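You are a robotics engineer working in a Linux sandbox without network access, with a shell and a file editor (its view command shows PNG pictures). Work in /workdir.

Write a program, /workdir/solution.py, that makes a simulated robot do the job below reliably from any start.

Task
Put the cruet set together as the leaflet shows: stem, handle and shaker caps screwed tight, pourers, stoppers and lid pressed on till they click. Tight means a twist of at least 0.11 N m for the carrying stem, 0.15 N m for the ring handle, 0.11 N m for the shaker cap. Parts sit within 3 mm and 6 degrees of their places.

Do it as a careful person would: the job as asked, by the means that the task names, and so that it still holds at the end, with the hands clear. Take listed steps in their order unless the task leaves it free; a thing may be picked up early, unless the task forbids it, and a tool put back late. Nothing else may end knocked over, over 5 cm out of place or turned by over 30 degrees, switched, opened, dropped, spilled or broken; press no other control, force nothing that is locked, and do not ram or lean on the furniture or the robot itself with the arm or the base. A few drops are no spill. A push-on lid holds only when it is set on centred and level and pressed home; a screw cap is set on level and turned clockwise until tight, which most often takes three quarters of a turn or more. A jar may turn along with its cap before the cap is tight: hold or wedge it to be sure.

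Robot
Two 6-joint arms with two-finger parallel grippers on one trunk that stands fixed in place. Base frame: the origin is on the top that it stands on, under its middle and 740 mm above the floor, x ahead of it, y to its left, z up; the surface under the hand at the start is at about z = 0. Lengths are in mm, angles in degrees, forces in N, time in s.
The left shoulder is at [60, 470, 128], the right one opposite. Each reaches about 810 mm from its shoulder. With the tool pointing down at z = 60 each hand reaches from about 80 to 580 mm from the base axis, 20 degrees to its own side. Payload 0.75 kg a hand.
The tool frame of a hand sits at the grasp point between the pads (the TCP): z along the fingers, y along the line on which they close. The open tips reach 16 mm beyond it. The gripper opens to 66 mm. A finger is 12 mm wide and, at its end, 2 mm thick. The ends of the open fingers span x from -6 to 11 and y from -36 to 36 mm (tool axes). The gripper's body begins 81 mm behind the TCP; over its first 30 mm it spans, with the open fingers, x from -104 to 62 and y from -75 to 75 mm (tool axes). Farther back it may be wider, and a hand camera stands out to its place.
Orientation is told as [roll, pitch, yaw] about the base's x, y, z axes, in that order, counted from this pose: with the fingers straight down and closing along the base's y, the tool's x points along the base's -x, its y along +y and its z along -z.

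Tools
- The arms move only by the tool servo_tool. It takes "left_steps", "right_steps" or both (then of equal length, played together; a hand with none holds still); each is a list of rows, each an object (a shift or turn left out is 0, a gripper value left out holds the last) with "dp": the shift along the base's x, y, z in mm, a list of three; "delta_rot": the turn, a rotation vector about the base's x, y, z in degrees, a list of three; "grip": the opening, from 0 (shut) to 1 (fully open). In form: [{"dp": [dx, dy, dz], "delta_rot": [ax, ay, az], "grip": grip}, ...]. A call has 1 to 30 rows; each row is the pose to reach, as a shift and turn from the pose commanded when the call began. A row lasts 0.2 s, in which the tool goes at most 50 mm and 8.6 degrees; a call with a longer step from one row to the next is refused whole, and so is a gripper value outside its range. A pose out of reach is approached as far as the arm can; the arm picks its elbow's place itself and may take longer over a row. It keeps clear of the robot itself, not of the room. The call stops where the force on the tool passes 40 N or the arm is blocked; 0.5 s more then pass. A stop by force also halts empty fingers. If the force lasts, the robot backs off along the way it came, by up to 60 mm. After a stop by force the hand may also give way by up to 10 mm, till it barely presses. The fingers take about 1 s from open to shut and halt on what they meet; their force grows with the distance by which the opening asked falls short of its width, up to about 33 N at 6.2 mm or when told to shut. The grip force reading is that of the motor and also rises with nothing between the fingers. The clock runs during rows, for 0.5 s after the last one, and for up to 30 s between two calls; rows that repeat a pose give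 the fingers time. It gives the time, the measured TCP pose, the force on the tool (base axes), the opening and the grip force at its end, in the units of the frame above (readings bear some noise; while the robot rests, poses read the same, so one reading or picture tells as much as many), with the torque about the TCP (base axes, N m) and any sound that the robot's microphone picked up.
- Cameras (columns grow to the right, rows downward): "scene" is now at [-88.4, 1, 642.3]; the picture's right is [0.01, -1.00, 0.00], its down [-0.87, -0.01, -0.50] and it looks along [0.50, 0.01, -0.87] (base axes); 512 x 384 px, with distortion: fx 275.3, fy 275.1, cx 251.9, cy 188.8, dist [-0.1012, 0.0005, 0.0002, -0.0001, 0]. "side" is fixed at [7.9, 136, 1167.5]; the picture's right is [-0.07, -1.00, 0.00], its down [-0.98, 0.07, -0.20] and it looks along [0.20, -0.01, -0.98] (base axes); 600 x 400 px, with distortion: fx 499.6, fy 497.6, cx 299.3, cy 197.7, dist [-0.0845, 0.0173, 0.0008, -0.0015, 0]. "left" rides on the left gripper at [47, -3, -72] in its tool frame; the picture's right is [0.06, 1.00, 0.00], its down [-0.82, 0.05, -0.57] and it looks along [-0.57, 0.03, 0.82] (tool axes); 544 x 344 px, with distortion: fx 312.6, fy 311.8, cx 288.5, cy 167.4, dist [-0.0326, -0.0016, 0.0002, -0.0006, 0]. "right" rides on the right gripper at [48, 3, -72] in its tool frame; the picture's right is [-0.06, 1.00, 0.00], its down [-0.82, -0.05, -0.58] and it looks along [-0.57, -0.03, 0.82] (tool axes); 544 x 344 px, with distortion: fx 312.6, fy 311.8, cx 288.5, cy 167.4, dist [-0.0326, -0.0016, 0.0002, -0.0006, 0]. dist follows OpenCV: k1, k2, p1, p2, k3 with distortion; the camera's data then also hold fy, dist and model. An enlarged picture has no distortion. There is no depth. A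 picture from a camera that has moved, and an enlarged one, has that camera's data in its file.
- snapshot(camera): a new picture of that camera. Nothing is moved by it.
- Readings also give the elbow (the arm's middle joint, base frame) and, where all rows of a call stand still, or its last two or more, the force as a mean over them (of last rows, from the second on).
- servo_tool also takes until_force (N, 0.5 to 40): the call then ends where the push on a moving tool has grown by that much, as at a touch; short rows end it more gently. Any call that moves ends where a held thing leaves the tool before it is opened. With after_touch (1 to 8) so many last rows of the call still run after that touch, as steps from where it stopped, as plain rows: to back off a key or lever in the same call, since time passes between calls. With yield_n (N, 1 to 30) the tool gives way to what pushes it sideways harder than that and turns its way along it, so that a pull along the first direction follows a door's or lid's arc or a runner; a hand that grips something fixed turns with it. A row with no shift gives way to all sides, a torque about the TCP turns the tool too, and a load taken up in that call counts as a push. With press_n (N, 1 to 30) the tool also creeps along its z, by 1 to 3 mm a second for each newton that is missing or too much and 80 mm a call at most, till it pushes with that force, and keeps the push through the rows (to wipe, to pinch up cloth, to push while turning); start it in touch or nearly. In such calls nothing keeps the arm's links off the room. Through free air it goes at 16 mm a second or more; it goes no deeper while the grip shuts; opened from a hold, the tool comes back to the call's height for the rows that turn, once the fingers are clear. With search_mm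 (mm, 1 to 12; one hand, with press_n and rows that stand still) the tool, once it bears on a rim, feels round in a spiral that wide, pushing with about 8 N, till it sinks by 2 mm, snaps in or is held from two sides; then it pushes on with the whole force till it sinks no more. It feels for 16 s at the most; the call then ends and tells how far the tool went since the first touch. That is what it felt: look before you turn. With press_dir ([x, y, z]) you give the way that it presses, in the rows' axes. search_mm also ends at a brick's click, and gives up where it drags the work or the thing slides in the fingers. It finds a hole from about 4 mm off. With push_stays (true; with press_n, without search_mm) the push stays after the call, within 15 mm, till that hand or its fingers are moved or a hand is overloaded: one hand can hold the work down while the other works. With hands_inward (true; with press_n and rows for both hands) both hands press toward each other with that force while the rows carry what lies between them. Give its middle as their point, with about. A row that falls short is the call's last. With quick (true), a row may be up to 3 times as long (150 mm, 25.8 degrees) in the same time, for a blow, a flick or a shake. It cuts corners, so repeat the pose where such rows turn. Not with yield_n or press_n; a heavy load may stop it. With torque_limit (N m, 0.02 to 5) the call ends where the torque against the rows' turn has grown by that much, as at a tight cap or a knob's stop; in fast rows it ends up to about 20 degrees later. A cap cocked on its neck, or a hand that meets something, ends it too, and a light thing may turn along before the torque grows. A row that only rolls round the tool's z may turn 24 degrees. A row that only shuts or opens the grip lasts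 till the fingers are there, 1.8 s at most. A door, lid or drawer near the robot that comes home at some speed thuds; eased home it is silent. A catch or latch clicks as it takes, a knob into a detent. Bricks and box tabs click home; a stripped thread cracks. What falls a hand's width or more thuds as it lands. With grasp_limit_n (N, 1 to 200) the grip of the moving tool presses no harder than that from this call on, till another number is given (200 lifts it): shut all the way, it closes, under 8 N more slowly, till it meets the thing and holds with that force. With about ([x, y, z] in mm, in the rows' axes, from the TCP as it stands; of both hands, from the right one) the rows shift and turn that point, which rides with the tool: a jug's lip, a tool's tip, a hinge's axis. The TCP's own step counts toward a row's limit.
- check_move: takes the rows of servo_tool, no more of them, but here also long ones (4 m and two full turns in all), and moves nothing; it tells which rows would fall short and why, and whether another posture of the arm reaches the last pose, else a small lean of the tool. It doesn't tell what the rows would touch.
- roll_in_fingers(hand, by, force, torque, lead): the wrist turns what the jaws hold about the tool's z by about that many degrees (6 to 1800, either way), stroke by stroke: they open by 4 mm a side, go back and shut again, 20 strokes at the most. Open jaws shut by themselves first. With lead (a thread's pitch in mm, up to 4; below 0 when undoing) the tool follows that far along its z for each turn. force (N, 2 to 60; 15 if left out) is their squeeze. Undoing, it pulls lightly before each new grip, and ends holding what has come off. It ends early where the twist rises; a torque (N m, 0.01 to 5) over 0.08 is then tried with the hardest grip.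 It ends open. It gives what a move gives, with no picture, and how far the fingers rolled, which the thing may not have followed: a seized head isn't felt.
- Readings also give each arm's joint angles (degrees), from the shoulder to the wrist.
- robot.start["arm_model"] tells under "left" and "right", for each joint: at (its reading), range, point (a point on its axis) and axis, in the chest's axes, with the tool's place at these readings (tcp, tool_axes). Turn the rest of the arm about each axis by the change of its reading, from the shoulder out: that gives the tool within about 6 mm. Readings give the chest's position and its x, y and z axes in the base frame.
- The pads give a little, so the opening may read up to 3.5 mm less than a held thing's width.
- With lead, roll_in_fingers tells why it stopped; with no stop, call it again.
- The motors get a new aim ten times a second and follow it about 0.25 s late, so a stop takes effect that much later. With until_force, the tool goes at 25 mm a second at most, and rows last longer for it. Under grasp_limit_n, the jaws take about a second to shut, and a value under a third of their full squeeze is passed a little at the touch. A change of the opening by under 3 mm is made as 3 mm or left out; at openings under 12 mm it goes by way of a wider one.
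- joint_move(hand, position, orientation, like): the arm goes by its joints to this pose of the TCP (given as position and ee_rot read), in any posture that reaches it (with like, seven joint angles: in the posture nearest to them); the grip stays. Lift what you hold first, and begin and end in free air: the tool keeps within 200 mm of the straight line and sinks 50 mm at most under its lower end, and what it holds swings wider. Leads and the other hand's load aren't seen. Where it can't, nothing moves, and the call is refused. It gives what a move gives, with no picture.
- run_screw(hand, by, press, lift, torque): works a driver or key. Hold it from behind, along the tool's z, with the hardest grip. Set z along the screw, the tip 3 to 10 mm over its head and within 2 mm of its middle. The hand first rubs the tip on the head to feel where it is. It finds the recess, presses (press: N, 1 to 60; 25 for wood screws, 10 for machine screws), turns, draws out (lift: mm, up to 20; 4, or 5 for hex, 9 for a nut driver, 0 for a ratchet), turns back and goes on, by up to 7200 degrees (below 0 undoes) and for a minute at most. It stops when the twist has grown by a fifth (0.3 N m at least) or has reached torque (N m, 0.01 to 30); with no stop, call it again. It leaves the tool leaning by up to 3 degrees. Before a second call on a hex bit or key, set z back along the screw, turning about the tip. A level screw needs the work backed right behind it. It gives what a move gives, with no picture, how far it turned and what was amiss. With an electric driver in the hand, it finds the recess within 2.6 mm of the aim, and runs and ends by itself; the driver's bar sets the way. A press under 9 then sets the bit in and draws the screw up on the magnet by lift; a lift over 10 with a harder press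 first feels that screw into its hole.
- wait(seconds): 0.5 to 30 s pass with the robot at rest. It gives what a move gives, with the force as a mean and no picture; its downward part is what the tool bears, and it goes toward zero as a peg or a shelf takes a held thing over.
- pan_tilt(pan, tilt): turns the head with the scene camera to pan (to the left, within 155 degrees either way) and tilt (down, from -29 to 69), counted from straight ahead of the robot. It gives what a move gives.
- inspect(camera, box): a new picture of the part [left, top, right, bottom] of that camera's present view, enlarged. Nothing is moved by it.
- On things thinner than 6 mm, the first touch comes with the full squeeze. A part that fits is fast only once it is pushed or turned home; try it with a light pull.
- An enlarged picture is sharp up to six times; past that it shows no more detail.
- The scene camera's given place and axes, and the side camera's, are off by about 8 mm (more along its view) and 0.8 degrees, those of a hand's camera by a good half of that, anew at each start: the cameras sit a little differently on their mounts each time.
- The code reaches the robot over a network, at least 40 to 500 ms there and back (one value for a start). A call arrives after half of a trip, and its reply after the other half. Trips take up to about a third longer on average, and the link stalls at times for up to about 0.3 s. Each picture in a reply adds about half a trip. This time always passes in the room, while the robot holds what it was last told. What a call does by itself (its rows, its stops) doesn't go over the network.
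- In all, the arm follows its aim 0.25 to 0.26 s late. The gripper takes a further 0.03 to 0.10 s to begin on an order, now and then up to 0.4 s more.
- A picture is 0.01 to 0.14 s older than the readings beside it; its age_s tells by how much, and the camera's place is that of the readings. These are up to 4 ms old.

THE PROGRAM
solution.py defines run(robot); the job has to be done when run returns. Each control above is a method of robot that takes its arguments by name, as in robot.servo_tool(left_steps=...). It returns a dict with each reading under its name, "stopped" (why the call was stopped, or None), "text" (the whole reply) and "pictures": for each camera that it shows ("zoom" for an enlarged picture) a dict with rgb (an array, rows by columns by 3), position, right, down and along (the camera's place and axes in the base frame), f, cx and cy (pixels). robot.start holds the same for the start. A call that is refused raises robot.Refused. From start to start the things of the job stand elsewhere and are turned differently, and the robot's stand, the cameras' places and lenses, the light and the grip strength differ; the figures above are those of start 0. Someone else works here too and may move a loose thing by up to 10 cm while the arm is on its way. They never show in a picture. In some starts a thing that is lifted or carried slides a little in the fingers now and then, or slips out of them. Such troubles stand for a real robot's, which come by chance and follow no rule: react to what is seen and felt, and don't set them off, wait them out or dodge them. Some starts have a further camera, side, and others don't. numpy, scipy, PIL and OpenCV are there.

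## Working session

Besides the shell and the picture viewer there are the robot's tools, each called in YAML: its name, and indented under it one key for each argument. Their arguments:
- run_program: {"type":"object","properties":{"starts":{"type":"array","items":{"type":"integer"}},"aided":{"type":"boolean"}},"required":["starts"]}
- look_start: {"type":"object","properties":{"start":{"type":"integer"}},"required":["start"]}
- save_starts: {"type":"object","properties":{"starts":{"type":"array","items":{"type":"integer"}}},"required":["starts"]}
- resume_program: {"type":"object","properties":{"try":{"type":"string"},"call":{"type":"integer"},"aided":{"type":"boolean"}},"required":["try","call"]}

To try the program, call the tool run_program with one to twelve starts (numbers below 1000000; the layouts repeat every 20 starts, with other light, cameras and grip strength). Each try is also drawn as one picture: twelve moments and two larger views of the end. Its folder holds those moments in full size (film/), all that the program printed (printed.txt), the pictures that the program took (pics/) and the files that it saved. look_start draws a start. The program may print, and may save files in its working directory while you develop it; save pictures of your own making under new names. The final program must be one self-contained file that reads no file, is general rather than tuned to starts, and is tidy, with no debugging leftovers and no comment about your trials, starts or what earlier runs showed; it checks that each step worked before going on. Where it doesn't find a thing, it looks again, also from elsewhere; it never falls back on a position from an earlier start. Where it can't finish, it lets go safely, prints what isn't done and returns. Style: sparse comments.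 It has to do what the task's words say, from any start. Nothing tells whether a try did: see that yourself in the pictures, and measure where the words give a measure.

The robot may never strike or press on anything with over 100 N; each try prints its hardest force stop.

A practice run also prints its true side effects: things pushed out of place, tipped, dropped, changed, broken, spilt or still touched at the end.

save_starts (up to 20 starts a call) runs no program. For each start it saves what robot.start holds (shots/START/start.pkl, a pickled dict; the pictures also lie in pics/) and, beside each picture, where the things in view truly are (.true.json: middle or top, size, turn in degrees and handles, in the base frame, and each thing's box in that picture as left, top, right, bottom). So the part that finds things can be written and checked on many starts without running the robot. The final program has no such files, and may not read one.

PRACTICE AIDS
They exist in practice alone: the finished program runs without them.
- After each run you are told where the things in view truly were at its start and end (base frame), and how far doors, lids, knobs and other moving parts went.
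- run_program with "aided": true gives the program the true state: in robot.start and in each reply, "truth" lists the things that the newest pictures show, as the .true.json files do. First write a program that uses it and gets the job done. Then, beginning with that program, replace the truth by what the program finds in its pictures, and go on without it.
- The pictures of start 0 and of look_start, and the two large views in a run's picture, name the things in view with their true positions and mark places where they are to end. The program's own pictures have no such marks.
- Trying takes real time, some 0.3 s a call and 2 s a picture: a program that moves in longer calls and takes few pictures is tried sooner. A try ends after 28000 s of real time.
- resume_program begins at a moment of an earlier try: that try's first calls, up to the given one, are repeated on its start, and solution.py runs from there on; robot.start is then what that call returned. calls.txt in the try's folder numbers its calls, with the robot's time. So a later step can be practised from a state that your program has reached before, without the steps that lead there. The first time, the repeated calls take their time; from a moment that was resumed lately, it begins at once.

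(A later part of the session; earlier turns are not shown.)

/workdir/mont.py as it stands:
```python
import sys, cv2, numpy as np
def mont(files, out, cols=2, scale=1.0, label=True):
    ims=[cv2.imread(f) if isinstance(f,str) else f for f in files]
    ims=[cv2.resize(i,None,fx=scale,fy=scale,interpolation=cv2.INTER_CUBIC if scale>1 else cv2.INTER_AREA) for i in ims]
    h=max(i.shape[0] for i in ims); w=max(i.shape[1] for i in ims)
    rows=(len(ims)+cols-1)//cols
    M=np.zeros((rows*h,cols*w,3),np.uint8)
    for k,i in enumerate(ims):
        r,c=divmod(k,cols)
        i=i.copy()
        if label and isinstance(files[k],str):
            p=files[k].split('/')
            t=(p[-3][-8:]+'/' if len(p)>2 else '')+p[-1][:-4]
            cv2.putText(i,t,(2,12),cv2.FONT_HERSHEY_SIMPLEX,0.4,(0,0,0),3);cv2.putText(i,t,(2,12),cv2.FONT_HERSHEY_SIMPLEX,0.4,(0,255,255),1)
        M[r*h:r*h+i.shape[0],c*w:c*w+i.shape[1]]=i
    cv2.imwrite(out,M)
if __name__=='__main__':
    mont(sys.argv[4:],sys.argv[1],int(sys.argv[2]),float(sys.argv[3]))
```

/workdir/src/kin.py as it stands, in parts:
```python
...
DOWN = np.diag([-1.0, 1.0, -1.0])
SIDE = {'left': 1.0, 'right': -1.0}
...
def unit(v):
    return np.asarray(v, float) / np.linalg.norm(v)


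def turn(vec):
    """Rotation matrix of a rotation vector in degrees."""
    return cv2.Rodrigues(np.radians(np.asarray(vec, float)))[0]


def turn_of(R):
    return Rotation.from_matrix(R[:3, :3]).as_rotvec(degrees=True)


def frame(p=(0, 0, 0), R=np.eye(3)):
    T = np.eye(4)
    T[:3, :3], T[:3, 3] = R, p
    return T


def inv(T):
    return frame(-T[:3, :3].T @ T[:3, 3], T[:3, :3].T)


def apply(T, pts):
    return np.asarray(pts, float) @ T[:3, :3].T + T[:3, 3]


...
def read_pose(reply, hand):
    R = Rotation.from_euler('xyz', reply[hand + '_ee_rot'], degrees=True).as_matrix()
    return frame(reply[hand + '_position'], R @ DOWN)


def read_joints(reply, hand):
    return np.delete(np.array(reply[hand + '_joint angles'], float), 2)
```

```bash
cd /workdir; cat > exp/base0.py <<'EOF'
import pickle
class Rig:
    def __init__(s,robot):
        s.r=robot; s.last=robot.start; s.cmd={h:read_pose(robot.start,h) for h in SIDE}; s.log=[]
        s.cam={h:inv(read_pose(robot.start,h))@s.camframe(robot.start['pictures'][h]) for h in SIDE}
    def camframe(s,p): return frame(p['position'],np.column_stack([p['right'],p['down'],p['along']]))
    def to(s,h,T,grip=None,n=None,hold=1,**kw):
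        cmd=s.cmd[h]
        dp=T[:3,3]-cmd[:3,3]; dr=turn_of(T[:3,:3]@cmd[:3,:3].T)
        n=n or int(max(np.linalg.norm(dp)/35,np.linalg.norm(dr)/7))+1
        rows=[{'dp':list(dp*(i+1)/n),'delta_rot':list(dr*(i+1)/n)} for i in range(n)]
        rows+=[rows[-1]]*hold
        if grip is not None: rows=[dict(r,grip=grip) for r in rows]
        r=s.r.servo_tool(**{h+'_steps':rows[:30]},**kw)
        s.cmd[h]=T; s.last=r
        if r['stopped']: print('STOP',r['stopped'])
        return r
    def pic(s,c,box=None,tag=''):
        r=s.r.snapshot(camera=c) if box is None else s.r.inspect(camera=c,box=[float(b) for b in box])
        p=dict(list(r['pictures'].values())[0]); p['cam']=c; p['tag']=tag; p['box']=box
        p['read']={k:v for k,v in s.last.items() if k not in('pictures','text')}
        p['rgb']=cv2.imencode('.png',p['rgb'])[1]
        s.log.append(p); return p
    def save(s): pickle.dump(s.log,open('log.pkl','wb'))
    def aim(s,h,pt,d,alpha,az):
        R=turn(az*Z)@turn(-(alpha-34.7)*Y)@DOWN
        C=frame([0,0,0],R)@s.cam[h]
        return frame(np.array(pt)-d*C[:3,2]-C[:3,3],R)
    def zoom_at(s,c,pt,size,tag):
        p=s.r.start['pictures'][c]
        C=read_pose(s.last,c)@s.cam[c] if c in SIDE else s.camframe(p)
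        v=apply(inv(C),pt); H,W=p['rgb'].shape[:2]
        x=v[:2]/v[2]; r2=x@x; x=x*(1+p['dist'][0]*r2+p['dist'][1]*r2*r2)
        u=x*p['f']+[p['cx'],p['cy']]; hh=max(size*p['f']/v[2],H/6)/2; hw=hh*W/H
        return s.pic(c,[max(0,u[0]-hw),max(0,u[1]-hh),min(W,u[0]+hw),min(H,u[1]+hh)],tag)
EOF
cat > exp/e2.py <<'EOF'
def run(robot):
    g=Rig(robot)
    tr=robot.start['truth']
    tr=tr['things'] if isinstance(tr,dict) else tr
    if isinstance(tr[0],list): tr=tr[0]
    th=[t for t in tr if 'size' in t]
    B=[t for t in th if t['name']=='cruet block'][0]; c=np.array(B['centre'])
    g.to('left',frame([250,420,260],DOWN)); g.to('right',frame([250,-480,260],DOWN))
    g.pic('scene',[0,0,512,384],'full')
    g.zoom_at('scene',c,260,'block')
    for h in SIDE:
        mine=[t for t in th if t['centre'][1]*SIDE[h]>c[1]*SIDE[h]+100 and 'tray' not in t['name']]
        g.zoom_at('scene',np.mean([t['centre'] for t in mine],0),330,'tray')
    for h in SIDE:
        mine=[t for t in th if t['centre'][1]*SIDE[h]>c[1]*SIDE[h]+100 and 'tray' not in t['name']]
        for t in mine:
            big=t['size'][2]>80
            p=np.array(t['centre'])
            T=g.aim(h,p,260 if big else 240,58 if big else 48,-25*SIDE[h])
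            g.to(h,frame([*g.cmd[h][:2,3],210],g.cmd[h][:3,:3])); g.to(h,frame([*T[:2,3],210],T[:3,:3])); g.to(h,T)
            g.pic(h,None,t['name']+' full')
            g.zoom_at(h,p,max(t['size'])+55,t['name'])
        g.to(h,frame([*g.cmd[h][:2,3],230],g.cmd[h][:3,:3]))
        for d,al,az,off in ((300,35,0,(0,0)),(300,35,-50,(0,0)),(300,35,-100,(0,0)),(300,35,40,(0,0)),(300,15,-50,(0,0)),(300,55,-50,(0,0)),(200,35,-50,(0,0)),(400,35,-50,(0,0)),(300,35,-50,(60,0)),(300,35,-50,(-60,0)),(300,35,-50,(0,60)),(300,35,-50,(0,-60)),(300,35,-50,(0,0))):
            T=g.aim(h,c+[*off,10],d,al,az*SIDE[h])
            g.to(h,frame([*T[:2,3],max(T[2,3],200)],T[:3,:3])); g.to(h,T)
            g.pic(h,[0,0,544,344],'blockview')
        g.to(h,frame([250,430*SIDE[h],260],DOWN))
        for w in (1,0.6,0.3,0):
            g.to(h,g.cmd[h],grip=w,hold=5); g.pic(h,[130,70,450,272],'fingers')
        g.to(h,g.cmd[h],grip=1,hold=5)
    g.save()
EOF
cat src/kin.py exp/base0.py exp/e2.py > solution.py
```

```text
(no output)
```

run_program:
  starts: [0,1,2]
  aided: true

```text
start 0: the program ran to its end; ended at 186 s after 176 calls; force stops 0; side effects: none; picture: runs/005_start0/film.png
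truly, at the start (base frame, mm): cruet block middle [259.0, -60.0, 23.0], turned 4.0 degrees; oil cruet middle [357.0, 249.0, 57.0], turned -87.0 degrees; vinegar cruet middle [376.0, -329.0, 50.0], turned -82.0 degrees; salt shaker middle [197.0, 257.0, 35.0], turned -87.0 degrees; pepper shaker middle [220.0, -367.0, 35.0], turned -82.0 degrees; toothpick pot middle [203.0, 135.0, 39.0], turned -87.0 degrees; carrying stem middle [377.0, 145.0, 69.0], turned -87.0 degrees; ring handle middle [377.0, -228.0, 34.0], turned -82.0 degrees; oil pourer middle [277.0, 260.0, 24.0], turned -87.0 degrees; oil stopper middle [280.0, 200.0, 15.0], turned -87.0 degrees; vinegar pourer middle [277.0, -315.0, 17.0], turned -122.0 degrees; vinegar stopper middle [320.0, -310.0, 12.0], turned 105.0 degrees; shaker cap middle [200.0, 197.0, 11.0], turned -87.0 degrees; shaker cap middle [212.0, -308.0, 11.0], turned -82.0 degrees; toothpick lid middle [203.0, -247.0, 14.0], turned -82.0 degrees; parts tray middle [285.0, 201.0, 9.0], turned -87.0 degrees
truly, at the end (base frame, mm): cruet block middle [259.0, -60.0, 23.0], turned 4.0 degrees; oil cruet middle [357.0, 249.0, 57.0], turned -87.0 degrees; vinegar cruet middle [376.0, -329.0, 50.0], turned -82.0 degrees; salt shaker middle [197.0, 257.0, 35.0], turned -87.0 degrees; pepper shaker middle [220.0, -367.0, 35.0], turned -82.0 degrees; toothpick pot middle [203.0, 135.0, 39.0], turned -87.0 degrees; carrying stem middle [377.0, 145.0, 69.0], turned -87.0 degrees; ring handle middle [377.0, -228.0, 34.0], turned -82.0 degrees; oil pourer middle [277.0, 260.0, 24.0], turned -87.0 degrees; oil stopper middle [280.0, 200.0, 15.0], turned -87.0 degrees; vinegar pourer middle [277.0, -315.0, 17.0], turned -122.0 degrees;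 vinegar stopper middle [320.0, -310.0, 12.0], turned 105.0 degrees; shaker cap middle [200.0, 197.0, 11.0], turned -87.0 degrees; shaker cap middle [212.0, -308.0, 11.0], turned -82.0 degrees; toothpick lid middle [203.0, -247.0, 14.0], turned -82.0 degrees; parts tray middle [296.0, -296.0, 9.0], turned -82.0 degrees

start 1: the program ran to its end; ended at 248 s after 176 calls; force stops 0; side effects: none; picture: runs/005_start1/film.png
truly, at the start (base frame, mm): cruet block middle [278.0, -37.0, 23.0], turned -88.0 degrees; oil cruet middle [355.0, 245.0, 57.0], turned -90.0 degrees; vinegar cruet middle [373.0, -315.0, 50.0], turned -88.0 degrees; salt shaker middle [195.0, 260.0, 35.0], turned -90.0 degrees; pepper shaker middle [214.0, -336.0, 35.0], turned -88.0 degrees; toothpick pot middle [195.0, 138.0, 39.0], turned -90.0 degrees; carrying stem middle [370.0, 140.0, 69.0], turned -90.0 degrees; ring handle middle [384.0, -214.0, 34.0], turned -88.0 degrees; oil pourer middle [275.0, 260.0, 24.0], turned -90.0 degrees; oil stopper middle [311.0, 171.0, 12.0], turned -174.0 degrees; vinegar pourer middle [262.0, -280.0, 17.0], turned -13.0 degrees; vinegar stopper middle [314.0, -293.0, 12.0], turned -124.0 degrees; shaker cap middle [195.0, 200.0, 11.0], turned -90.0 degrees; shaker cap middle [211.0, -276.0, 11.0], turned -88.0 degrees; toothpick lid middle [209.0, -214.0, 14.0], turned -88.0 degrees; parts tray middle [296.0, -273.0, 9.0], turned -88.0 degrees
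truly, at the end (base frame, mm): cruet block middle [278.0, -37.0, 23.0], turned -88.0 degrees; oil cruet middle [355.0, 245.0, 57.0], turned -90.0 degrees; vinegar cruet middle [373.0, -315.0, 50.0], turned -88.0 degrees; salt shaker middle [195.0, 260.0, 35.0], turned -90.0 degrees; pepper shaker middle [214.0, -336.0, 35.0], turned -88.0 degrees; toothpick pot middle [195.0, 138.0, 39.0], turned -90.0 degrees; carrying stem middle [370.0, 140.0, 69.0], turned -90.0 degrees; ring handle middle [384.0, -214.0, 34.0], turned -88.0 degrees; oil pourer middle [275.0, 260.0, 24.0], turned -90.0 degrees; oil stopper middle [311.0, 171.0, 12.0], turned -174.0 degrees; vinegar pourer middle [262.0, -280.0, 17.0], turned -13.0 degrees; vinegar stopper middle [314.0, -293.0, 12.0], turned -124.0 degrees; shaker cap middle [195.0, 200.0, 11.0], turned -90.0 degrees; shaker cap middle [211.0, -276.0, 11.0], turned -88.0 degrees; toothpick lid middle [209.0, -214.0, 14.0], turned -88.0 degrees; parts tray middle [296.0, -273.0, 9.0], turned -88.0 degrees

start 2: the program ran to its end; ended at 262 s after 176 calls; force stops 0; side effects: none; picture: runs/005_start2/film.png
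truly, at the start (base frame, mm): cruet block middle [350.0, -39.0, 23.0], turned -152.0 degrees; oil cruet middle [466.0, 252.0, 57.0], turned -91.0 degrees; vinegar cruet middle [455.0, -345.0, 50.0], turned -90.0 degrees; salt shaker middle [306.0, 269.0, 35.0], turned -91.0 degrees; pepper shaker middle [295.0, -360.0, 35.0], turned -90.0 degrees; toothpick pot middle [305.0, 147.0, 39.0], turned -91.0 degrees; carrying stem middle [480.0, 147.0, 69.0], turned -91.0 degrees; ring handle middle [470.0, -245.0, 34.0], turned -90.0 degrees; oil pourer middle [361.0, 276.0, 17.0], turned -141.0 degrees; oil stopper middle [420.0, 181.0, 12.0], turned 107.0 degrees; vinegar pourer middle [375.0, -360.0, 24.0], turned -90.0 degrees; vinegar stopper middle [427.0, -278.0, 12.0], turned 34.0 degrees; shaker cap middle [306.0, 209.0, 11.0], turned -91.0 degrees; shaker cap middle [295.0, -300.0, 11.0], turned -90.0 degrees; toothpick lid middle [295.0, -238.0, 14.0], turned -90.0 degrees; parts tray middle [391.0, 208.0, 9.0], turned -91.0 degrees
truly, at the end (base frame, mm): cruet block middle [350.0, -39.0, 23.0], turned -152.0 degrees; oil cruet middle [466.0, 252.0, 57.0], turned -91.0 degrees; vinegar cruet middle [455.0, -345.0, 50.0], turned -90.0 degrees; salt shaker middle [306.0, 269.0, 35.0], turned -91.0 degrees; pepper shaker middle [295.0, -360.0, 35.0], turned -90.0 degrees; toothpick pot middle [305.0, 147.0, 39.0], turned -91.0 degrees; carrying stem middle [480.0, 147.0, 69.0], turned -91.0 degrees; ring handle middle [470.0, -245.0, 34.0], turned -90.0 degrees; oil pourer middle [361.0, 276.0, 17.0], turned -141.0 degrees; oil stopper middle [420.0, 181.0, 12.0], turned 107.0 degrees; vinegar pourer middle [375.0, -360.0, 24.0], turned -90.0 degrees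; vinegar stopper middle [427.0, -278.0, 12.0], turned 34.0 degrees; shaker cap middle [306.0, 209.0, 11.0], turned -91.0 degrees; shaker cap middle [295.0, -300.0, 11.0], turned -90.0 degrees; toothpick lid middle [295.0, -238.0, 14.0], turned -90.0 degrees; parts tray middle [380.0, -300.0, 9.0], turned -90.0 degrees
```

```bash
cd /workdir
python3 - <<'EOF'
import pickle,cv2,numpy as np
from mont import mont
def ld(s):
    L=pickle.load(open(f'runs/005_start{s}/log.pkl','rb'))
    for p in L: p['bgr']=cv2.imdecode(p['rgb'],1)[...,::-1]
    return L
L=ld(0)
Z=[p for p in L if p['box'] is not None and p['tag'] not in('full','block','tray','blockview','fingers')]
print([p['tag'] for p in Z])
mont([p['bgr'][:,80:464] for p in Z],'tmp/a.png',4,1.0)
L=ld(1)
Z=[p for p in L if p['box'] is not None and p['tag'] not in('full','block','tray','blockview','fingers')]
mont([p['bgr'][:,80:464] for p in Z],'tmp/b.png',4,1.0)
mont([p['bgr'] for s in (0,1,2) for p in ld(s) if p['tag'] in('block','tray')],'tmp/c.png',3,1.0)
EOF
```

```text
['oil cruet', 'salt shaker', 'toothpick pot', 'carrying stem', 'oil pourer', 'oil stopper', 'shaker cap', 'vinegar cruet', 'pepper shaker', 'ring handle', 'vinegar pourer', 'vinegar stopper', 'shaker cap', 'toothpick lid']
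```

View /workdir/tmp/a.png

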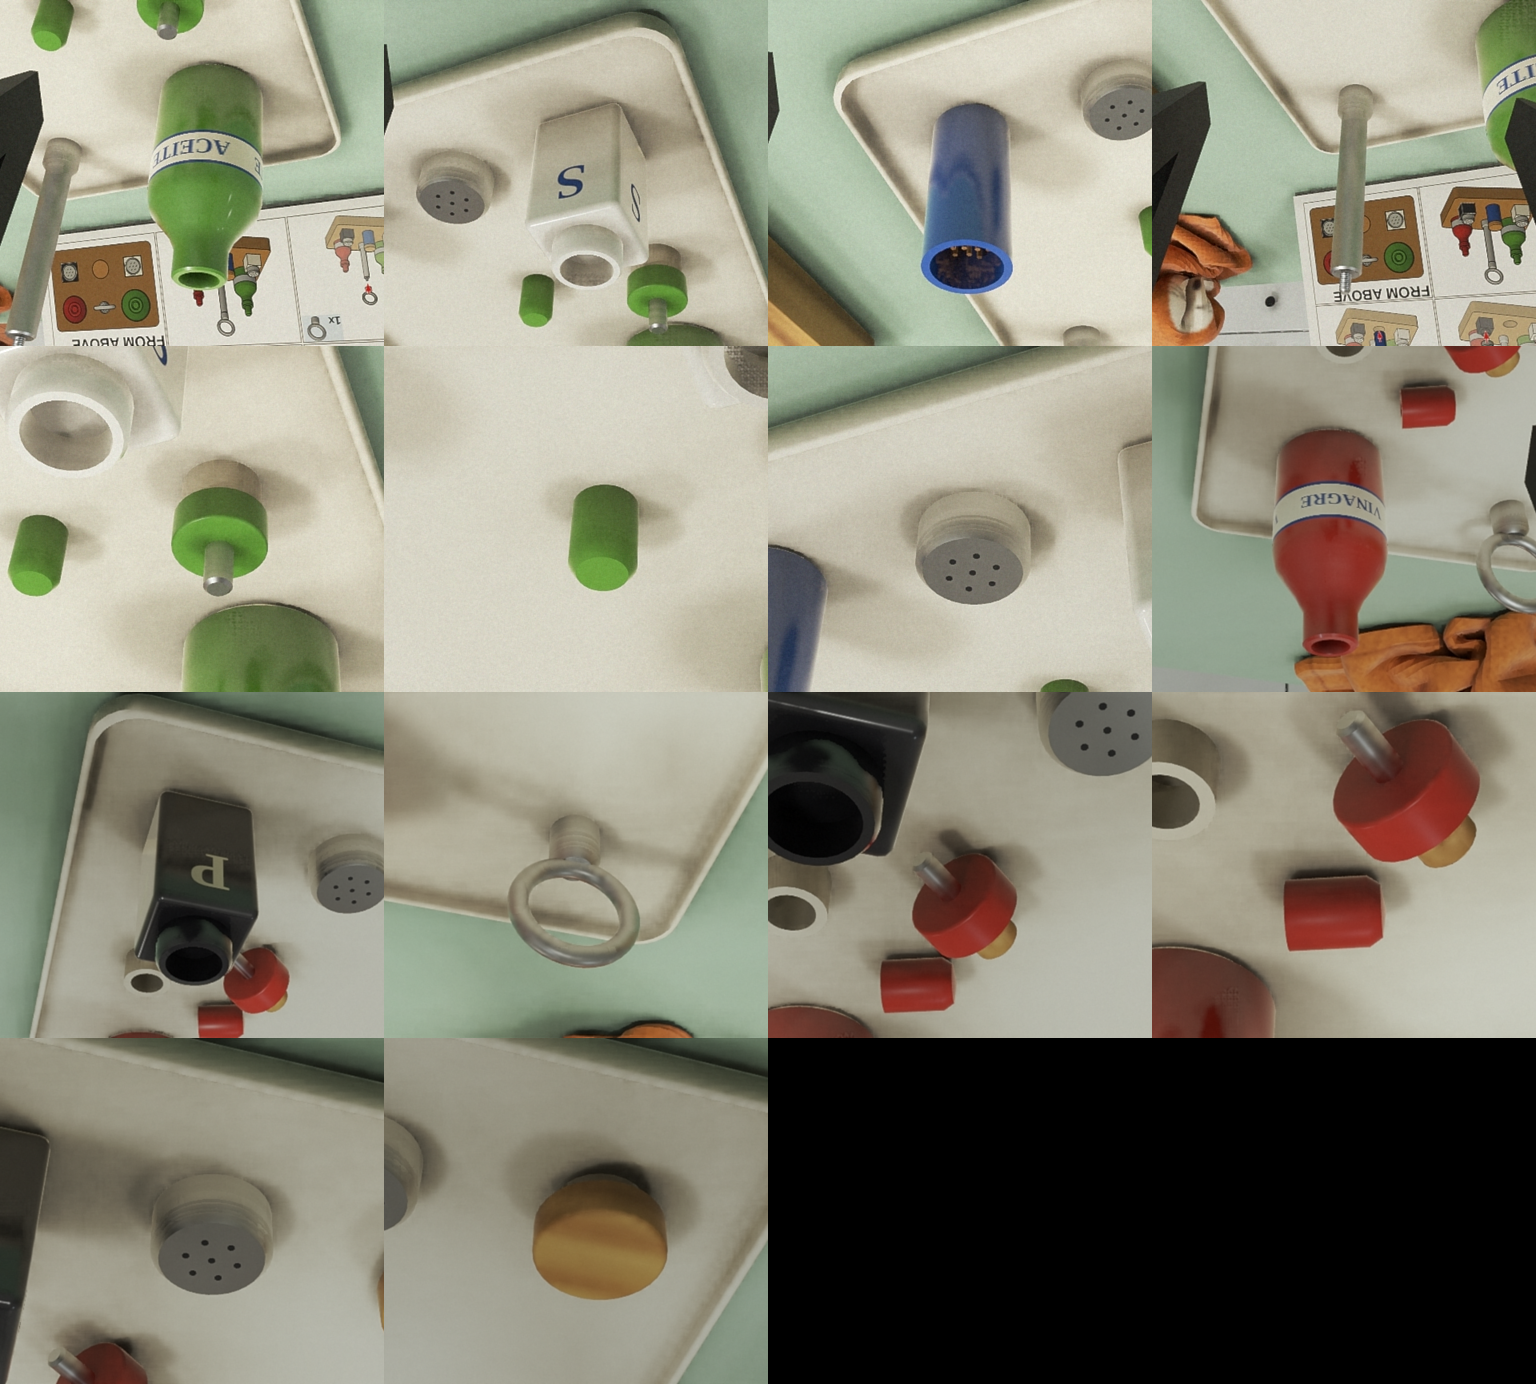

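View /workdir/tmp/c.png

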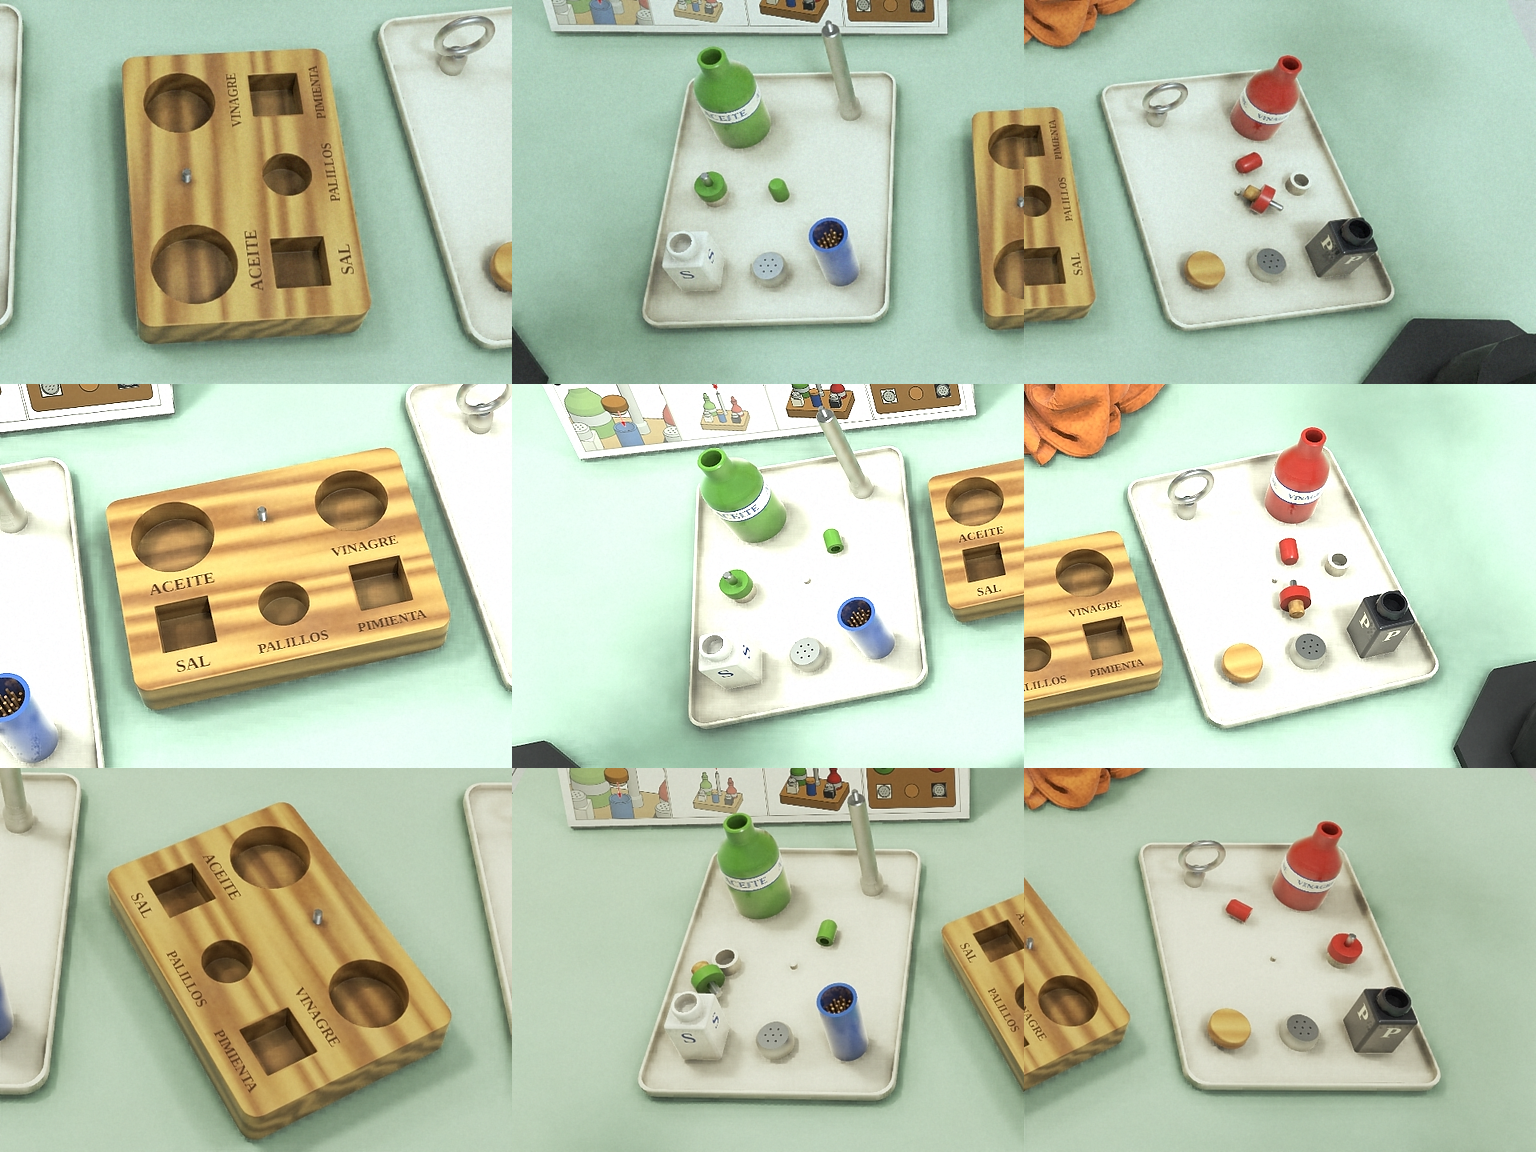

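```bash
cd /workdir; cat > src/fit.py <<'EOF'


# ---------------------------------------------------------------- shapes

class Lathe:
    """Solid of revolution; the outline runs from the bottom up as (radius, height, crisp edge)."""

    def __init__(self, outline, rings=(), at=(0.0, 0.0)):
        self.r, self.z, self.crisp = np.array(outline, float).T
        self.rings, self.at = rings, np.array([*at, 0.0])
        self.rising = self.z + 1e-6 * np.arange(len(self.z))

    def inside(self, p, margin):
        p = p - self.at
        z = p[..., 2]
        return ((z > self.z[0] - margin) & (z < self.z[-1] + margin)
                & (np.hypot(p[..., 0], p[..., 1]) < np.interp(z, self.rising, self.r) + margin))

    def contour(self, eye, step):
        eye = eye - self.at
        r, z = np.r_[0, self.r, 0], np.r_[self.z[0], self.z, self.z[-1]]
        dr, dz = np.diff(r), np.diff(z)
        rho, bearing = max(np.hypot(eye[0], eye[1]), 1e-6), np.arctan2(eye[1], eye[0])
        out = [circle(rr, zz, step) for rr, zz in self.rings]
        for i in range(1, len(r) - 1):
            P, D = circle(r[i], z[i], step)
            toward = (P[:, :2] @ eye[:2]) / r[i] - r[i]
            below, above = (dz[k] * toward - dr[k] * (eye[2] - z[i]) > 0 for k in (i - 1, i))
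            keep = (below | above) if self.crisp[i - 1] else (below ^ above)
            out.append((P[keep], D[keep]))
            c = (r[i] - dr[i] / dz[i] * (z[i] - eye[2])) / rho if dz[i] > 1e-6 else 2
            if abs(c) < 1:
                for a in bearing + np.array([-1, 1]) * np.arccos(c):
                    u = np.array([np.cos(a), np.sin(a), 0])
                    out.append(line(u * r[i] + Z * z[i], u * r[i + 1] + Z * z[i + 1], step))
        P, D = join(out)
        return P + self.at, D


class Slab:
    """Upright box with rounded corners."""

    def __init__(self, half_x, half_y, corner, low, high, lines=()):
        self.half, self.corner, self.low, self.high = np.array([half_x, half_y]), corner, low, high
        self.lines = lines

    def inside(self, p, margin):
        over = np.maximum(np.abs(p[..., :2]) - (self.half - self.corner), 0)
        return ((p[..., 2] > self.low - margin) & (p[..., 2] < self.high + margin)
                & (np.hypot(over[..., 0], over[..., 1]) < self.corner + margin))

    def contour(self, eye, step):
        out = [make(step) for make in self.lines]
        for z in (self.low, self.high):
            P, D = rectangle(*self.half, z, step, trim=self.corner)
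            seen = (np.cross(D, Z) * (eye - P)).sum(1) > 0
            keep = seen | ((eye[2] > z) == (z == self.high))
            out.append((P[keep], D[keep]))
        posts = np.array([[1, 1], [-1, 1], [-1, -1], [1, -1]]) * (self.half - self.corner)
        ahead = unit(-eye[:2])
        across = np.array([-ahead[1], ahead[0]])
        if np.any(np.abs(eye[:2]) > self.half):
            for s in (-1, 1):
                rel = posts - eye[:2]
                k = np.argmax(np.arctan2(s * rel @ across, rel @ ahead))
                c = posts[k] + s * self.corner * unit([-rel[k, 1], rel[k, 0]])
                out.append(line(np.r_[c, self.low + 1], np.r_[c, self.high - 1], step))
        return join(out)


class Hoop:
    """Torus that stands in the x-z plane."""

    def __init__(self, radius, tube, height):
        self.radius, self.tube, self.height = radius, tube, height

    def inside(self, p, margin):
        return np.hypot(np.hypot(p[..., 0], p[..., 2] - self.height) - self.radius, p[..., 1]) < self.tube + margin

    def contour(self, eye, step):
        C, D = (v[:, [0, 2, 1]] for v in circle(self.radius, 0, step))
        C = C + Z * self.height
        n = np.cross(D, C - eye)
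        size = np.linalg.norm(n, axis=1)
        keep = size > 0.35 * np.linalg.norm(C - eye, axis=1)
        n = (self.tube * n / size[:, None])[keep]
        return np.r_[C[keep] + n, C[keep] - n], np.r_[D[keep], D[keep]]


def circle(r, z, step, at=(0.0, 0.0)):
    a = np.linspace(0, 2 * np.pi, max(8, int(2 * np.pi * r / step)), endpoint=False)
    c, s = np.cos(a), np.sin(a)
    return np.column_stack([at[0] + r * c, at[1] + r * s, z + 0 * a]), np.column_stack([-s, c, 0 * a])


def line(a, b, step):
    n = max(1, int(round(np.linalg.norm(b - a) / step)))
    return a + np.outer((np.arange(n) + 0.5) / n, b - a), np.tile(unit(b - a), (n, 1))


def rectangle(hx, hy, z, step, at=(0.0, 0.0), trim=1.5):
    c = np.array([[hx, hy, z], [-hx, hy, z], [-hx, -hy, z], [hx, -hy, z]]) + [*at, 0]
    return join([line(a + trim * unit(b - a), b - trim * unit(b - a), step) for a, b in zip(c, np.roll(c, -1, 0))])


def join(pieces):
    return np.concatenate([p for p, _ in pieces]), np.concatenate([d for _, d in pieces])


MARCH = np.array([1, 2, 3.5, 5, 7, 10, 13, 17, 21, 26, 32, 39, 47, 56, 66, 78, 92, 108, 126])


def hidden(shapes, P, eye, margin):
    rays = eye - P
    rays /= np.linalg.norm(rays, axis=1)[:, None]
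    pts = P[:, None] + MARCH[None, :, None] * rays[:, None]
    return np.any([s.inside(pts, margin).any(1) for s in shapes], axis=0)


def outline(shapes, eye, step):
    """Edge points and their directions, as seen from an eye in the thing's own frame."""
    P, D = join([s.contour(eye, step) for s in shapes])
    keep = ~hidden(shapes, P, eye, -0.25)
    return P[keep], D[keep]


# ---------------------------------------------------------------- pictures and edge fitting

class View:
    """An undistorted picture with its camera frame and a mask of what the fingers cover."""

    def __init__(self, picture, camera):
        self.rgb = picture['rgb']
        self.f, self.centre = picture['f'], np.array([picture['cx'], picture['cy']]) - 0.5
        self.size = np.array(self.rgb.shape[1::-1])
        self.camera = camera
        self.smooth = cv2.GaussianBlur(self.rgb.astype(np.float32), (0, 0), 0.8)
        self.covered = np.zeros(self.rgb.shape[:2], np.uint8)

    def pixel(self, pts):
        """Pixels of points given in the camera's frame."""
        return self.f * pts[..., :2] / np.maximum(pts[..., 2:], 1.0) + self.centre

    def project(self, pts):
        return self.pixel(apply(inv(self.camera), pts))

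    def ray(self, uv):
        return self.camera[:3, :3] @ np.r_[(np.asarray(uv) - self.centre) / self.f, 1]

    def on_level(self, uv, z):
        d = self.ray(uv)
        return self.camera[:3, 3] + d * (z - self.camera[2, 3]) / d[2]

    def clear(self, uv, border=3):
        ok = np.all((uv > border) & (uv < self.size - 1 - border), axis=-1)
        i = np.clip(uv, 0, self.size - 1).astype(int)
        return ok & (self.covered[i[..., 1], i[..., 0]] == 0)

    def sample(self, uv, image=None):
        image = self.smooth if image is None else image
        flat = uv.reshape(-1, uv.shape[-2], 2).astype(np.float32)
        out = cv2.remap(image, flat, None, cv2.INTER_LINEAR, borderMode=cv2.BORDER_REPLICATE)
        return out.reshape(uv.shape[:-1] + image.shape[2:])

    def edges(self, shapes, T, others=(), spacing=5.0):
        """Visible edge points of a thing at pose T: own coordinates, pixels and picture normals."""
        M = inv(self.camera) @ T
        P, D = outline(shapes, inv(M)[:3, 3], max(0.5, spacing * max(M[2, 3], 60) / self.f))
        uv = self.pixel(apply(M, P))
        along = self.pixel(apply(M, P + 0.2 * D)) - uv
        size = np.linalg.norm(along, axis=1)
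        keep = self.clear(uv) & (size > 0.03 * self.f / max(M[2, 3], 60)) & (apply(M, P)[:, 2] > 20)
        for other, U in others:
            if keep.any():
                back = inv(U)
                keep[keep] = ~hidden(other, apply(back @ T, P[keep]), apply(back, self.camera[:3, 3]), 1.2)
        along = along[keep] / size[keep, None]
        return P[keep], uv[keep], np.column_stack([-along[:, 1], along[:, 0]])

    def profiles(self, uv, normal, reach):
        """Edge strength along each normal, from -reach to reach pixels."""
        steps = np.arange(-reach - 1, reach + 2.0)
        along = np.column_stack([normal[:, 1], -normal[:, 0]])
        line_pts = uv[:, None] + steps[None, :, None] * normal[:, None]
        colour = sum(self.sample(line_pts + k * along[:, None]) for k in (-1.5, 0, 1.5)) / 3
        strength = np.linalg.norm(colour[:, 2:] - colour[:, :-2], axis=2) / 2
        return strength * self.clear(line_pts[:, 1:-1], 1)

    def match(self, uv, normal, reach):
        """Offset of the likeliest edge along each normal, and how far it can be trusted."""
        g = self.profiles(uv, normal, reach + 1)
        mid = g[:, 1:-1]
        offsets = np.arange(-reach, reach + 1.0)
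        peak = (mid >= g[:, :-2]) & (mid > g[:, 2:])
        merit = peak * mid / (mid + 10) * np.exp(-0.5 * (offsets / (0.6 * reach)) ** 2)
        k, rows = merit.argmax(1), np.arange(len(g))
        a, b, c = g[rows, k], g[rows, k + 1], g[rows, k + 2]
        fine = 0.5 * (a - c) / np.minimum(a - 2 * b + c, -1e-6)
        return offsets[k] + np.clip(fine, -0.5, 0.5), (merit[rows, k] > 0) * b * b / (b * b + 25)

    def best_shift(self, uv, normal, reach):
        """The shift in the picture that puts the most edge under the given edge points."""
        stride = max(1.0, reach / 22)
        blur = cv2.GaussianBlur(self.smooth, (0, 0), 0.6 * stride)
        gx, gy = (cv2.Sobel(blur, cv2.CV_32F, *d) / 8 * stride ** 0.5 for d in ((1, 0), (0, 1)))
        free = (self.covered == 0).astype(np.float32)
        tensor = np.dstack([(gx * gx).sum(2), 2 * (gx * gy).sum(2), (gy * gy).sum(2)]) * free[..., None]
        every = max(1, len(uv) // 160)
        uv, normal = uv[::every], normal[::every]
        grid = np.arange(-reach, reach + 0.1, stride)
        shifts = np.stack(np.meshgrid(grid, grid), -1).reshape(-1, 2)
        t = self.sample(uv[None] + shifts[:, None], tensor)
        across = (t * np.column_stack([normal[:, 0] ** 2, normal[:, 0] * normal[:, 1], normal[:, 1] ** 2])).sum(2)
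        total = t[..., 0] + t[..., 2]
        score = (np.maximum(across, 0) ** 2 / (total + 1e-3) / (total + 16)).mean(1)
        return shifts[np.argmax(score - 0.04 * (shifts ** 2).sum(1) / reach ** 2)]


class Fit:
    """A fitted pose, with the share of edge points that were found and their number."""

    def __init__(self, pose, share, count, information=None):
        self.pose, self.share, self.count, self.information = pose, share, count, information


def step_pose(T, x):
    return frame(T[:3, 3] + x[:3], turn(x[3:]) @ T[:3, :3])


def pose_gap(T, U):
    return np.r_[T[:3, 3] - U[:3, 3], turn_of(T[:3, :3] @ U[:3, :3].T)]


def belief(shift, tilt, spin=None, axes=np.eye(3)):
    """Information matrix of a pose known to so many mm and degrees along the given axes."""
    sigma = np.r_[np.broadcast_to(shift, 3), np.broadcast_to(tilt, 2), tilt if spin is None else spin]
    A = np.kron(np.eye(2), axes)
    return A @ np.diag(1.0 / sigma ** 2) @ A.T


def pixel_rates(view, T, P):
    """Pixels per mm of shift and per degree of turn of a thing, for each of its points."""
    arm = P @ T[:3, :3].T
    c = apply(inv(view.camera), arm + T[:3, 3])
    d = np.zeros((len(P), 2, 3))
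    d[:, 0, 0] = d[:, 1, 1] = view.f / c[:, 2]
    d[:, :, 2] = -view.f * c[:, :2] / c[:, 2:] ** 2
    d = d @ view.camera[:3, :3].T
    return np.concatenate([d, np.radians(np.cross(arm[:, None], d))], axis=2)


def refine(views, shapes, guess, prior, others=(), search=0.0, start=None):
    """Fits a thing's pose to the edges in the views; search is how many mm the guess may be off."""
    T = guess if start is None else start
    main = views[0]
    if search:
        P, uv, normal = main.edges(shapes, T, others)
        if len(P) < 12:
            return Fit(T, 0.0, 0)
        depth = apply(inv(main.camera) @ T, P)[:, 2].mean()
        shift = main.best_shift(uv, normal, max(4.0, search * main.f / depth))
        J = pixel_rates(main, T, P).mean(0)
        T = step_pose(T, np.linalg.solve(4 * J.T @ J + prior, 4 * J.T @ shift))
    share = count = 0
    H = np.zeros((6, 6))
    for reach in (12, 8, 5, 3, 3):
        found = []
        for view in views:
            P, uv, normal = view.edges(shapes, T, others)
            if len(P):
                offset, trust = view.match(uv, normal, reach)
                found.append((view, P, uv + offset[:, None] * normal, normal, trust))
        count = sum(len(f[1]) for f in found)
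        if count < 12:
            return Fit(T, 0.0, count)
        trust = np.concatenate([f[4] for f in found])
        for width in (0.6 * reach, 0.35 * reach, 0.25 * reach):
            J = np.concatenate([(pixel_rates(v, T, P) * n[..., None]).sum(1) for v, P, _, n, _ in found])
            miss = np.concatenate([((aim - v.project(apply(T, P))) * n).sum(1) for v, P, aim, n, _ in found])
            w = trust / (1 + (miss / width) ** 2) ** 2 * min(0.5, 60.0 / count)
            H = J.T @ (J * w[:, None])
            T = step_pose(T, np.linalg.solve(H + prior, J.T @ (w * miss) - prior @ pose_gap(T, guess)))
        share = float(np.mean(trust * np.exp(-0.5 * (miss / 1.2) ** 2)))
    return Fit(T, share, count, H)
EOF
cat > dev.py <<'EOF'
import pickle, json, os, sys
from mont import mont
def load_src(*names):
    code=''.join(open(f'/workdir/src/{n}.py').read() for n in names)
    g={}
    exec(compile(code,'src','exec'),g)
    return g
import cv2, numpy as np
np.set_printoptions(precision=2,suppress=True,linewidth=200)
def ld(path):
    L=pickle.load(open(path,'rb'))
    for p in L:
        if 'rgb' in p: p['rgb']=cv2.imdecode(p['rgb'],1)
    return L
def camframe(p):
    T=np.eye(4); R=np.column_stack([p['right'],p['down'],p['along']]); u,_,vt=np.linalg.svd(R); T[:3,:3]=u@vt; T[:3,3]=p['position']; return T
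def draw(view,items,scale=1,others=(),img=None):
    im=cv2.resize(view.rgb[...,::-1],None,fx=scale,fy=scale,interpolation=cv2.INTER_CUBIC).copy() if img is None else img
    for shapes,T,col in items:
        P,uv,n=view.edges(shapes,T,others)
        for u in uv:
            cv2.circle(im,tuple(np.round(((u+0.5)*scale-0.5)*16).astype(int)),14,col,-1,cv2.LINE_AA,4)
    return im
def truth(s):
    T={}
    for cam in ('scene','side','left','right'):
        f=f'/workdir/shots/{s}/pics/000_{cam}.true.json'
        if os.path.exists(f):
            for t in json.load(open(f))['things']:
                if 'size' in t: T[(t['name'],str(t['centre']))]=t
    return list(T.values())
EOF
python3 - <<'EOF'
from dev import *
globals().update(load_src('kin','fit'))
L=ld('runs/005_start0/log.pkl')
p=[p for p in L if p['tag']=='block'][0]
v=View(p,camframe(p))
B=frame([259,-60,0],turn(4*Z))
for n,uv in dict(vin=(179,103),oil=(194,264),pep=(277,96),pot=(287,174),salt=(300,261),stud=(186,180),c1=(122,55),c2=(327,48),c3=(372,313),c4=(139,330)).items():
    print(n,apply(inv(B),v.on_level(uv,36)))
mont([p['rgb'][...,::-1] for p in L if p['tag']=='blockview'][:12],'tmp/a.png',4,0.7)
EOF
```

```text
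vin [66.84 46.95 36.  ]
oil [-58.88  45.57  36.  ]
pep [ 68.92 -22.94  36.  ]
pot [  4.77 -22.46  36.  ]
salt [-60.58 -23.17  36.  ]
stud [ 3.91 46.38 36.  ]
c1 [111.13  85.57  36.  ]
c2 [109.09 -64.22  36.  ]
c3 [-99.1 -64.   36. ]
c4 [-102.29   83.23   36.  ]
```

View /workdir/tmp/a.png

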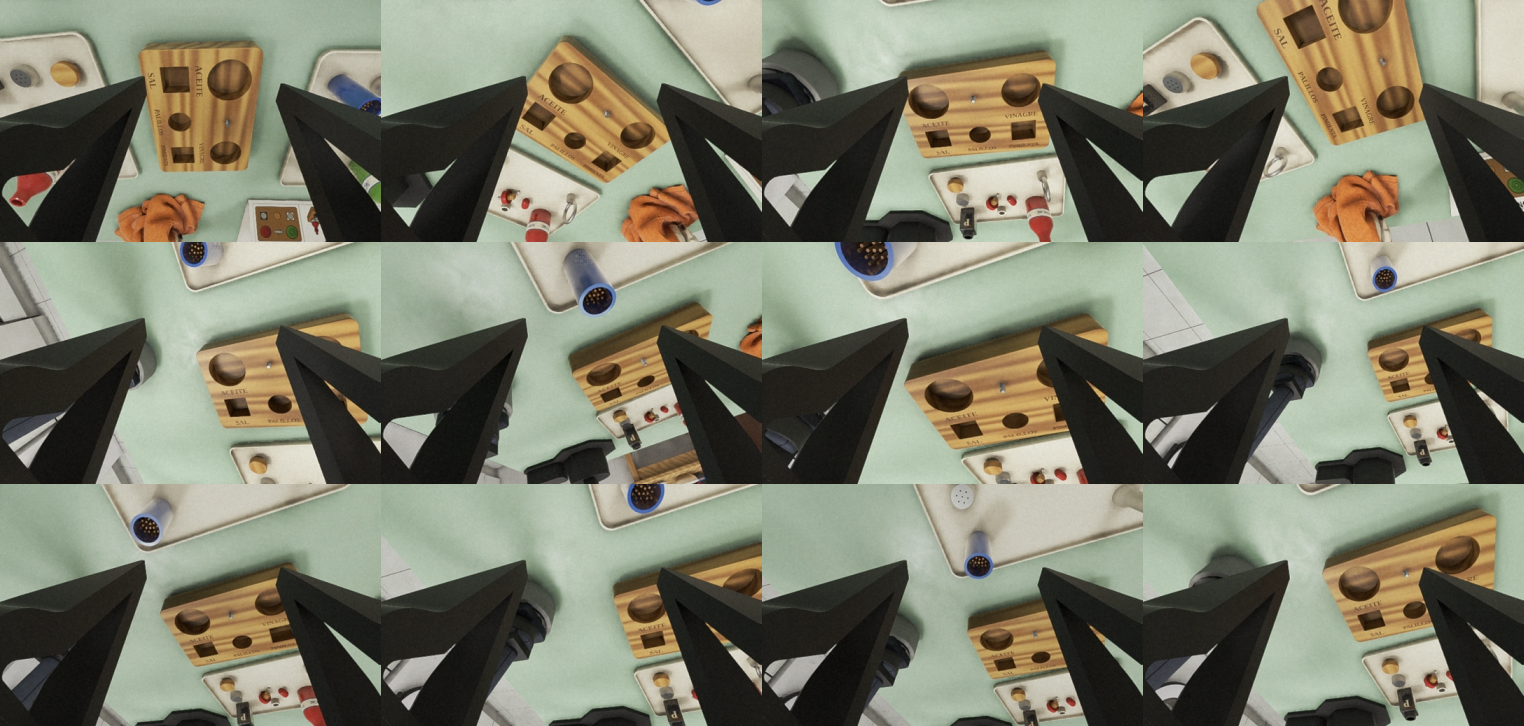

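```bash
cd /workdir; python3 - <<'EOF'
from dev import *
globals().update(load_src('kin','fit'))
L=ld('runs/005_start0/log.pkl')
for p in L:
    if p['tag']=='blockview' and p['cam']=='left':
        r=p['read']; print(r['left_position'],r['left_ee_rot'],read_joints(r,'left'),r['stopped'])
F=[p for p in L if p['tag']=='fingers']
print([(p['read'][p['cam']+'_width'],p['f'],p['cx'],p['cy']) for p in F])
mont([p['rgb'][...,::-1] for p in F],'tmp/a.png',4,0.7)
for s in (0,1,2):
    d=pickle.load(open(f'shots/{s}/start.pkl','rb'))
    for h in SIDE:
        C=inv(read_pose(d,h))@camframe(d['pictures'][h]); p=d['pictures'][h]
        print(s,h,C[:3,3],C[:3,2],C[:3,0],p['f'],p['fy'],p['cx'],p['cy'],p['dist'],p['rgb'].shape)
p=[p for p in L if p['tag']=='blockview'][7]
im=(255*(p['rgb'][...,::-1]/255.)**0.5).astype(np.uint8)
cv2.imwrite('tmp/b.png',cv2.resize(im,None,fx=2,fy=2,interpolation=cv2.INTER_CUBIC))
print(p['f'],p['cx'],p['cy'])
EOF
```

```text
[134.9, -62.4, 202.3] [0.9, -1.2, -1.1] [ 82.5  49.8  15.5  -1.4 115.4  80.7] None
[169.2, 34.4, 197.3] [0.5, 0.4, -50.1] [76.1 18.4 71.  -0.3 91.2 25.9] None
[268.2, 70.7, 201.2] [-1.2, -0.2, -100.5] [ 62.   18.6  69.9   1.   92.  -38.5] None
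[215.2, -48.1, 199.9] [0.5, -0.4, -21.5] [ 73.5  50.5  14.4  -0.6 115.2  51.7] None
[260.2, 73.1, 226.3] [-19.5, 8.8, -113.0] [ 60.9  36.   39.2   6.4 125.4 -47.8] None
[186.3, 171.0, 155.1] [16.7, -10.2, -113.5] [ 70.4 -16.2 123.5  -6.7  54.1 -38.5] None
[256.7, 88.7, 124.2] [-0.9, -0.8, -111.7] [ 62.2  15.9  88.8   1.1  75.4 -49.8] None
[180.9, 170.2, 279.6] [-2.0, 0.2, -111.5] [ 67.2  -5.2  86.1   1.3 100.6 -44.1] None
[273.5, 131.9, 201.4] [-1.8, -0.5, -111.7] [ 57.    8.8  84.1   1.4  88.4 -54.7] None
[160.5, 129.9, 202.4] [-1.6, -0.2, -111.6] [ 72.7  -0.1  95.1   1.4  85.9 -39.1] None
[217.8, 189.8, 203.4] [-1.7, -0.5, -111.7] [ 59.8  -6.2 101.9   1.4  85.3 -52.2] None
[220.0, 71.0, 200.8] [-1.6, -0.4, -111.6] [ 67.5  14.5  76.1   1.4  90.2 -44.1] None
[216.8, 127.3, 200.4] [-1.8, -0.3, -111.7] [ 64.7   4.3  90.1   1.4  86.8 -47.1] None
[(66.0, 524.8, 268.9, 166.5), (40.0, 524.8, 268.9, 166.5), (20.1, 524.8, 268.9, 166.5), (0.0, 524.8, 268.9, 166.5), (66.0, 524.8, 268.9, 166.5), (40.0, 524.8, 268.9, 166.5), (20.1, 524.8, 268.9, 166.5), (0.0, 524.8, 268.9, 166.5)]
0 left [ 47.98  -2.52 -71.44] [-0.57  0.03  0.82] [0.06 1.   0.  ] 312.6 311.8 288.5 167.4 [-0.03 -0.    0.   -0.    0.  ] (344, 544, 3)
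0 right [ 47.26   2.27 -72.69] [-0.57 -0.03  0.82] [-0.06  1.    0.  ] 312.6 311.8 288.5 167.4 [-0.03 -0.    0.   -0.    0.  ] (344, 544, 3)
1 left [ 46.95  -2.68 -71.41] [-0.58  0.04  0.82] [ 0.06  1.   -0.  ] 312.6 311.8 288.5 167.4 [-0.03 -0.    0.   -0.    0.  ] (344, 544, 3)
1 right [ 47.62   3.13 -72.5 ] [-0.58 -0.03  0.82] [-0.06  1.   -0.  ] 312.6 311.8 288.5 167.4 [-0.03 -0.    0.   -0.    0.  ] (344, 544, 3)
2 left [ 46.68  -3.13 -71.65] [-0.57  0.04  0.82] [ 0.06  1.   -0.  ] 312.6 311.8 288.5 167.4 [-0.03 -0.    0.   -0.    0.  ] (344, 544, 3)
2 right [ 47.82   2.8  -72.55] [-0.57 -0.03  0.82] [-0.06  1.   -0.  ] 312.6 311.8 288.5 167.4 [-0.03 -0.    0.   -0.    0.  ] (344, 544, 3)
300.0 288.9 168.1
```

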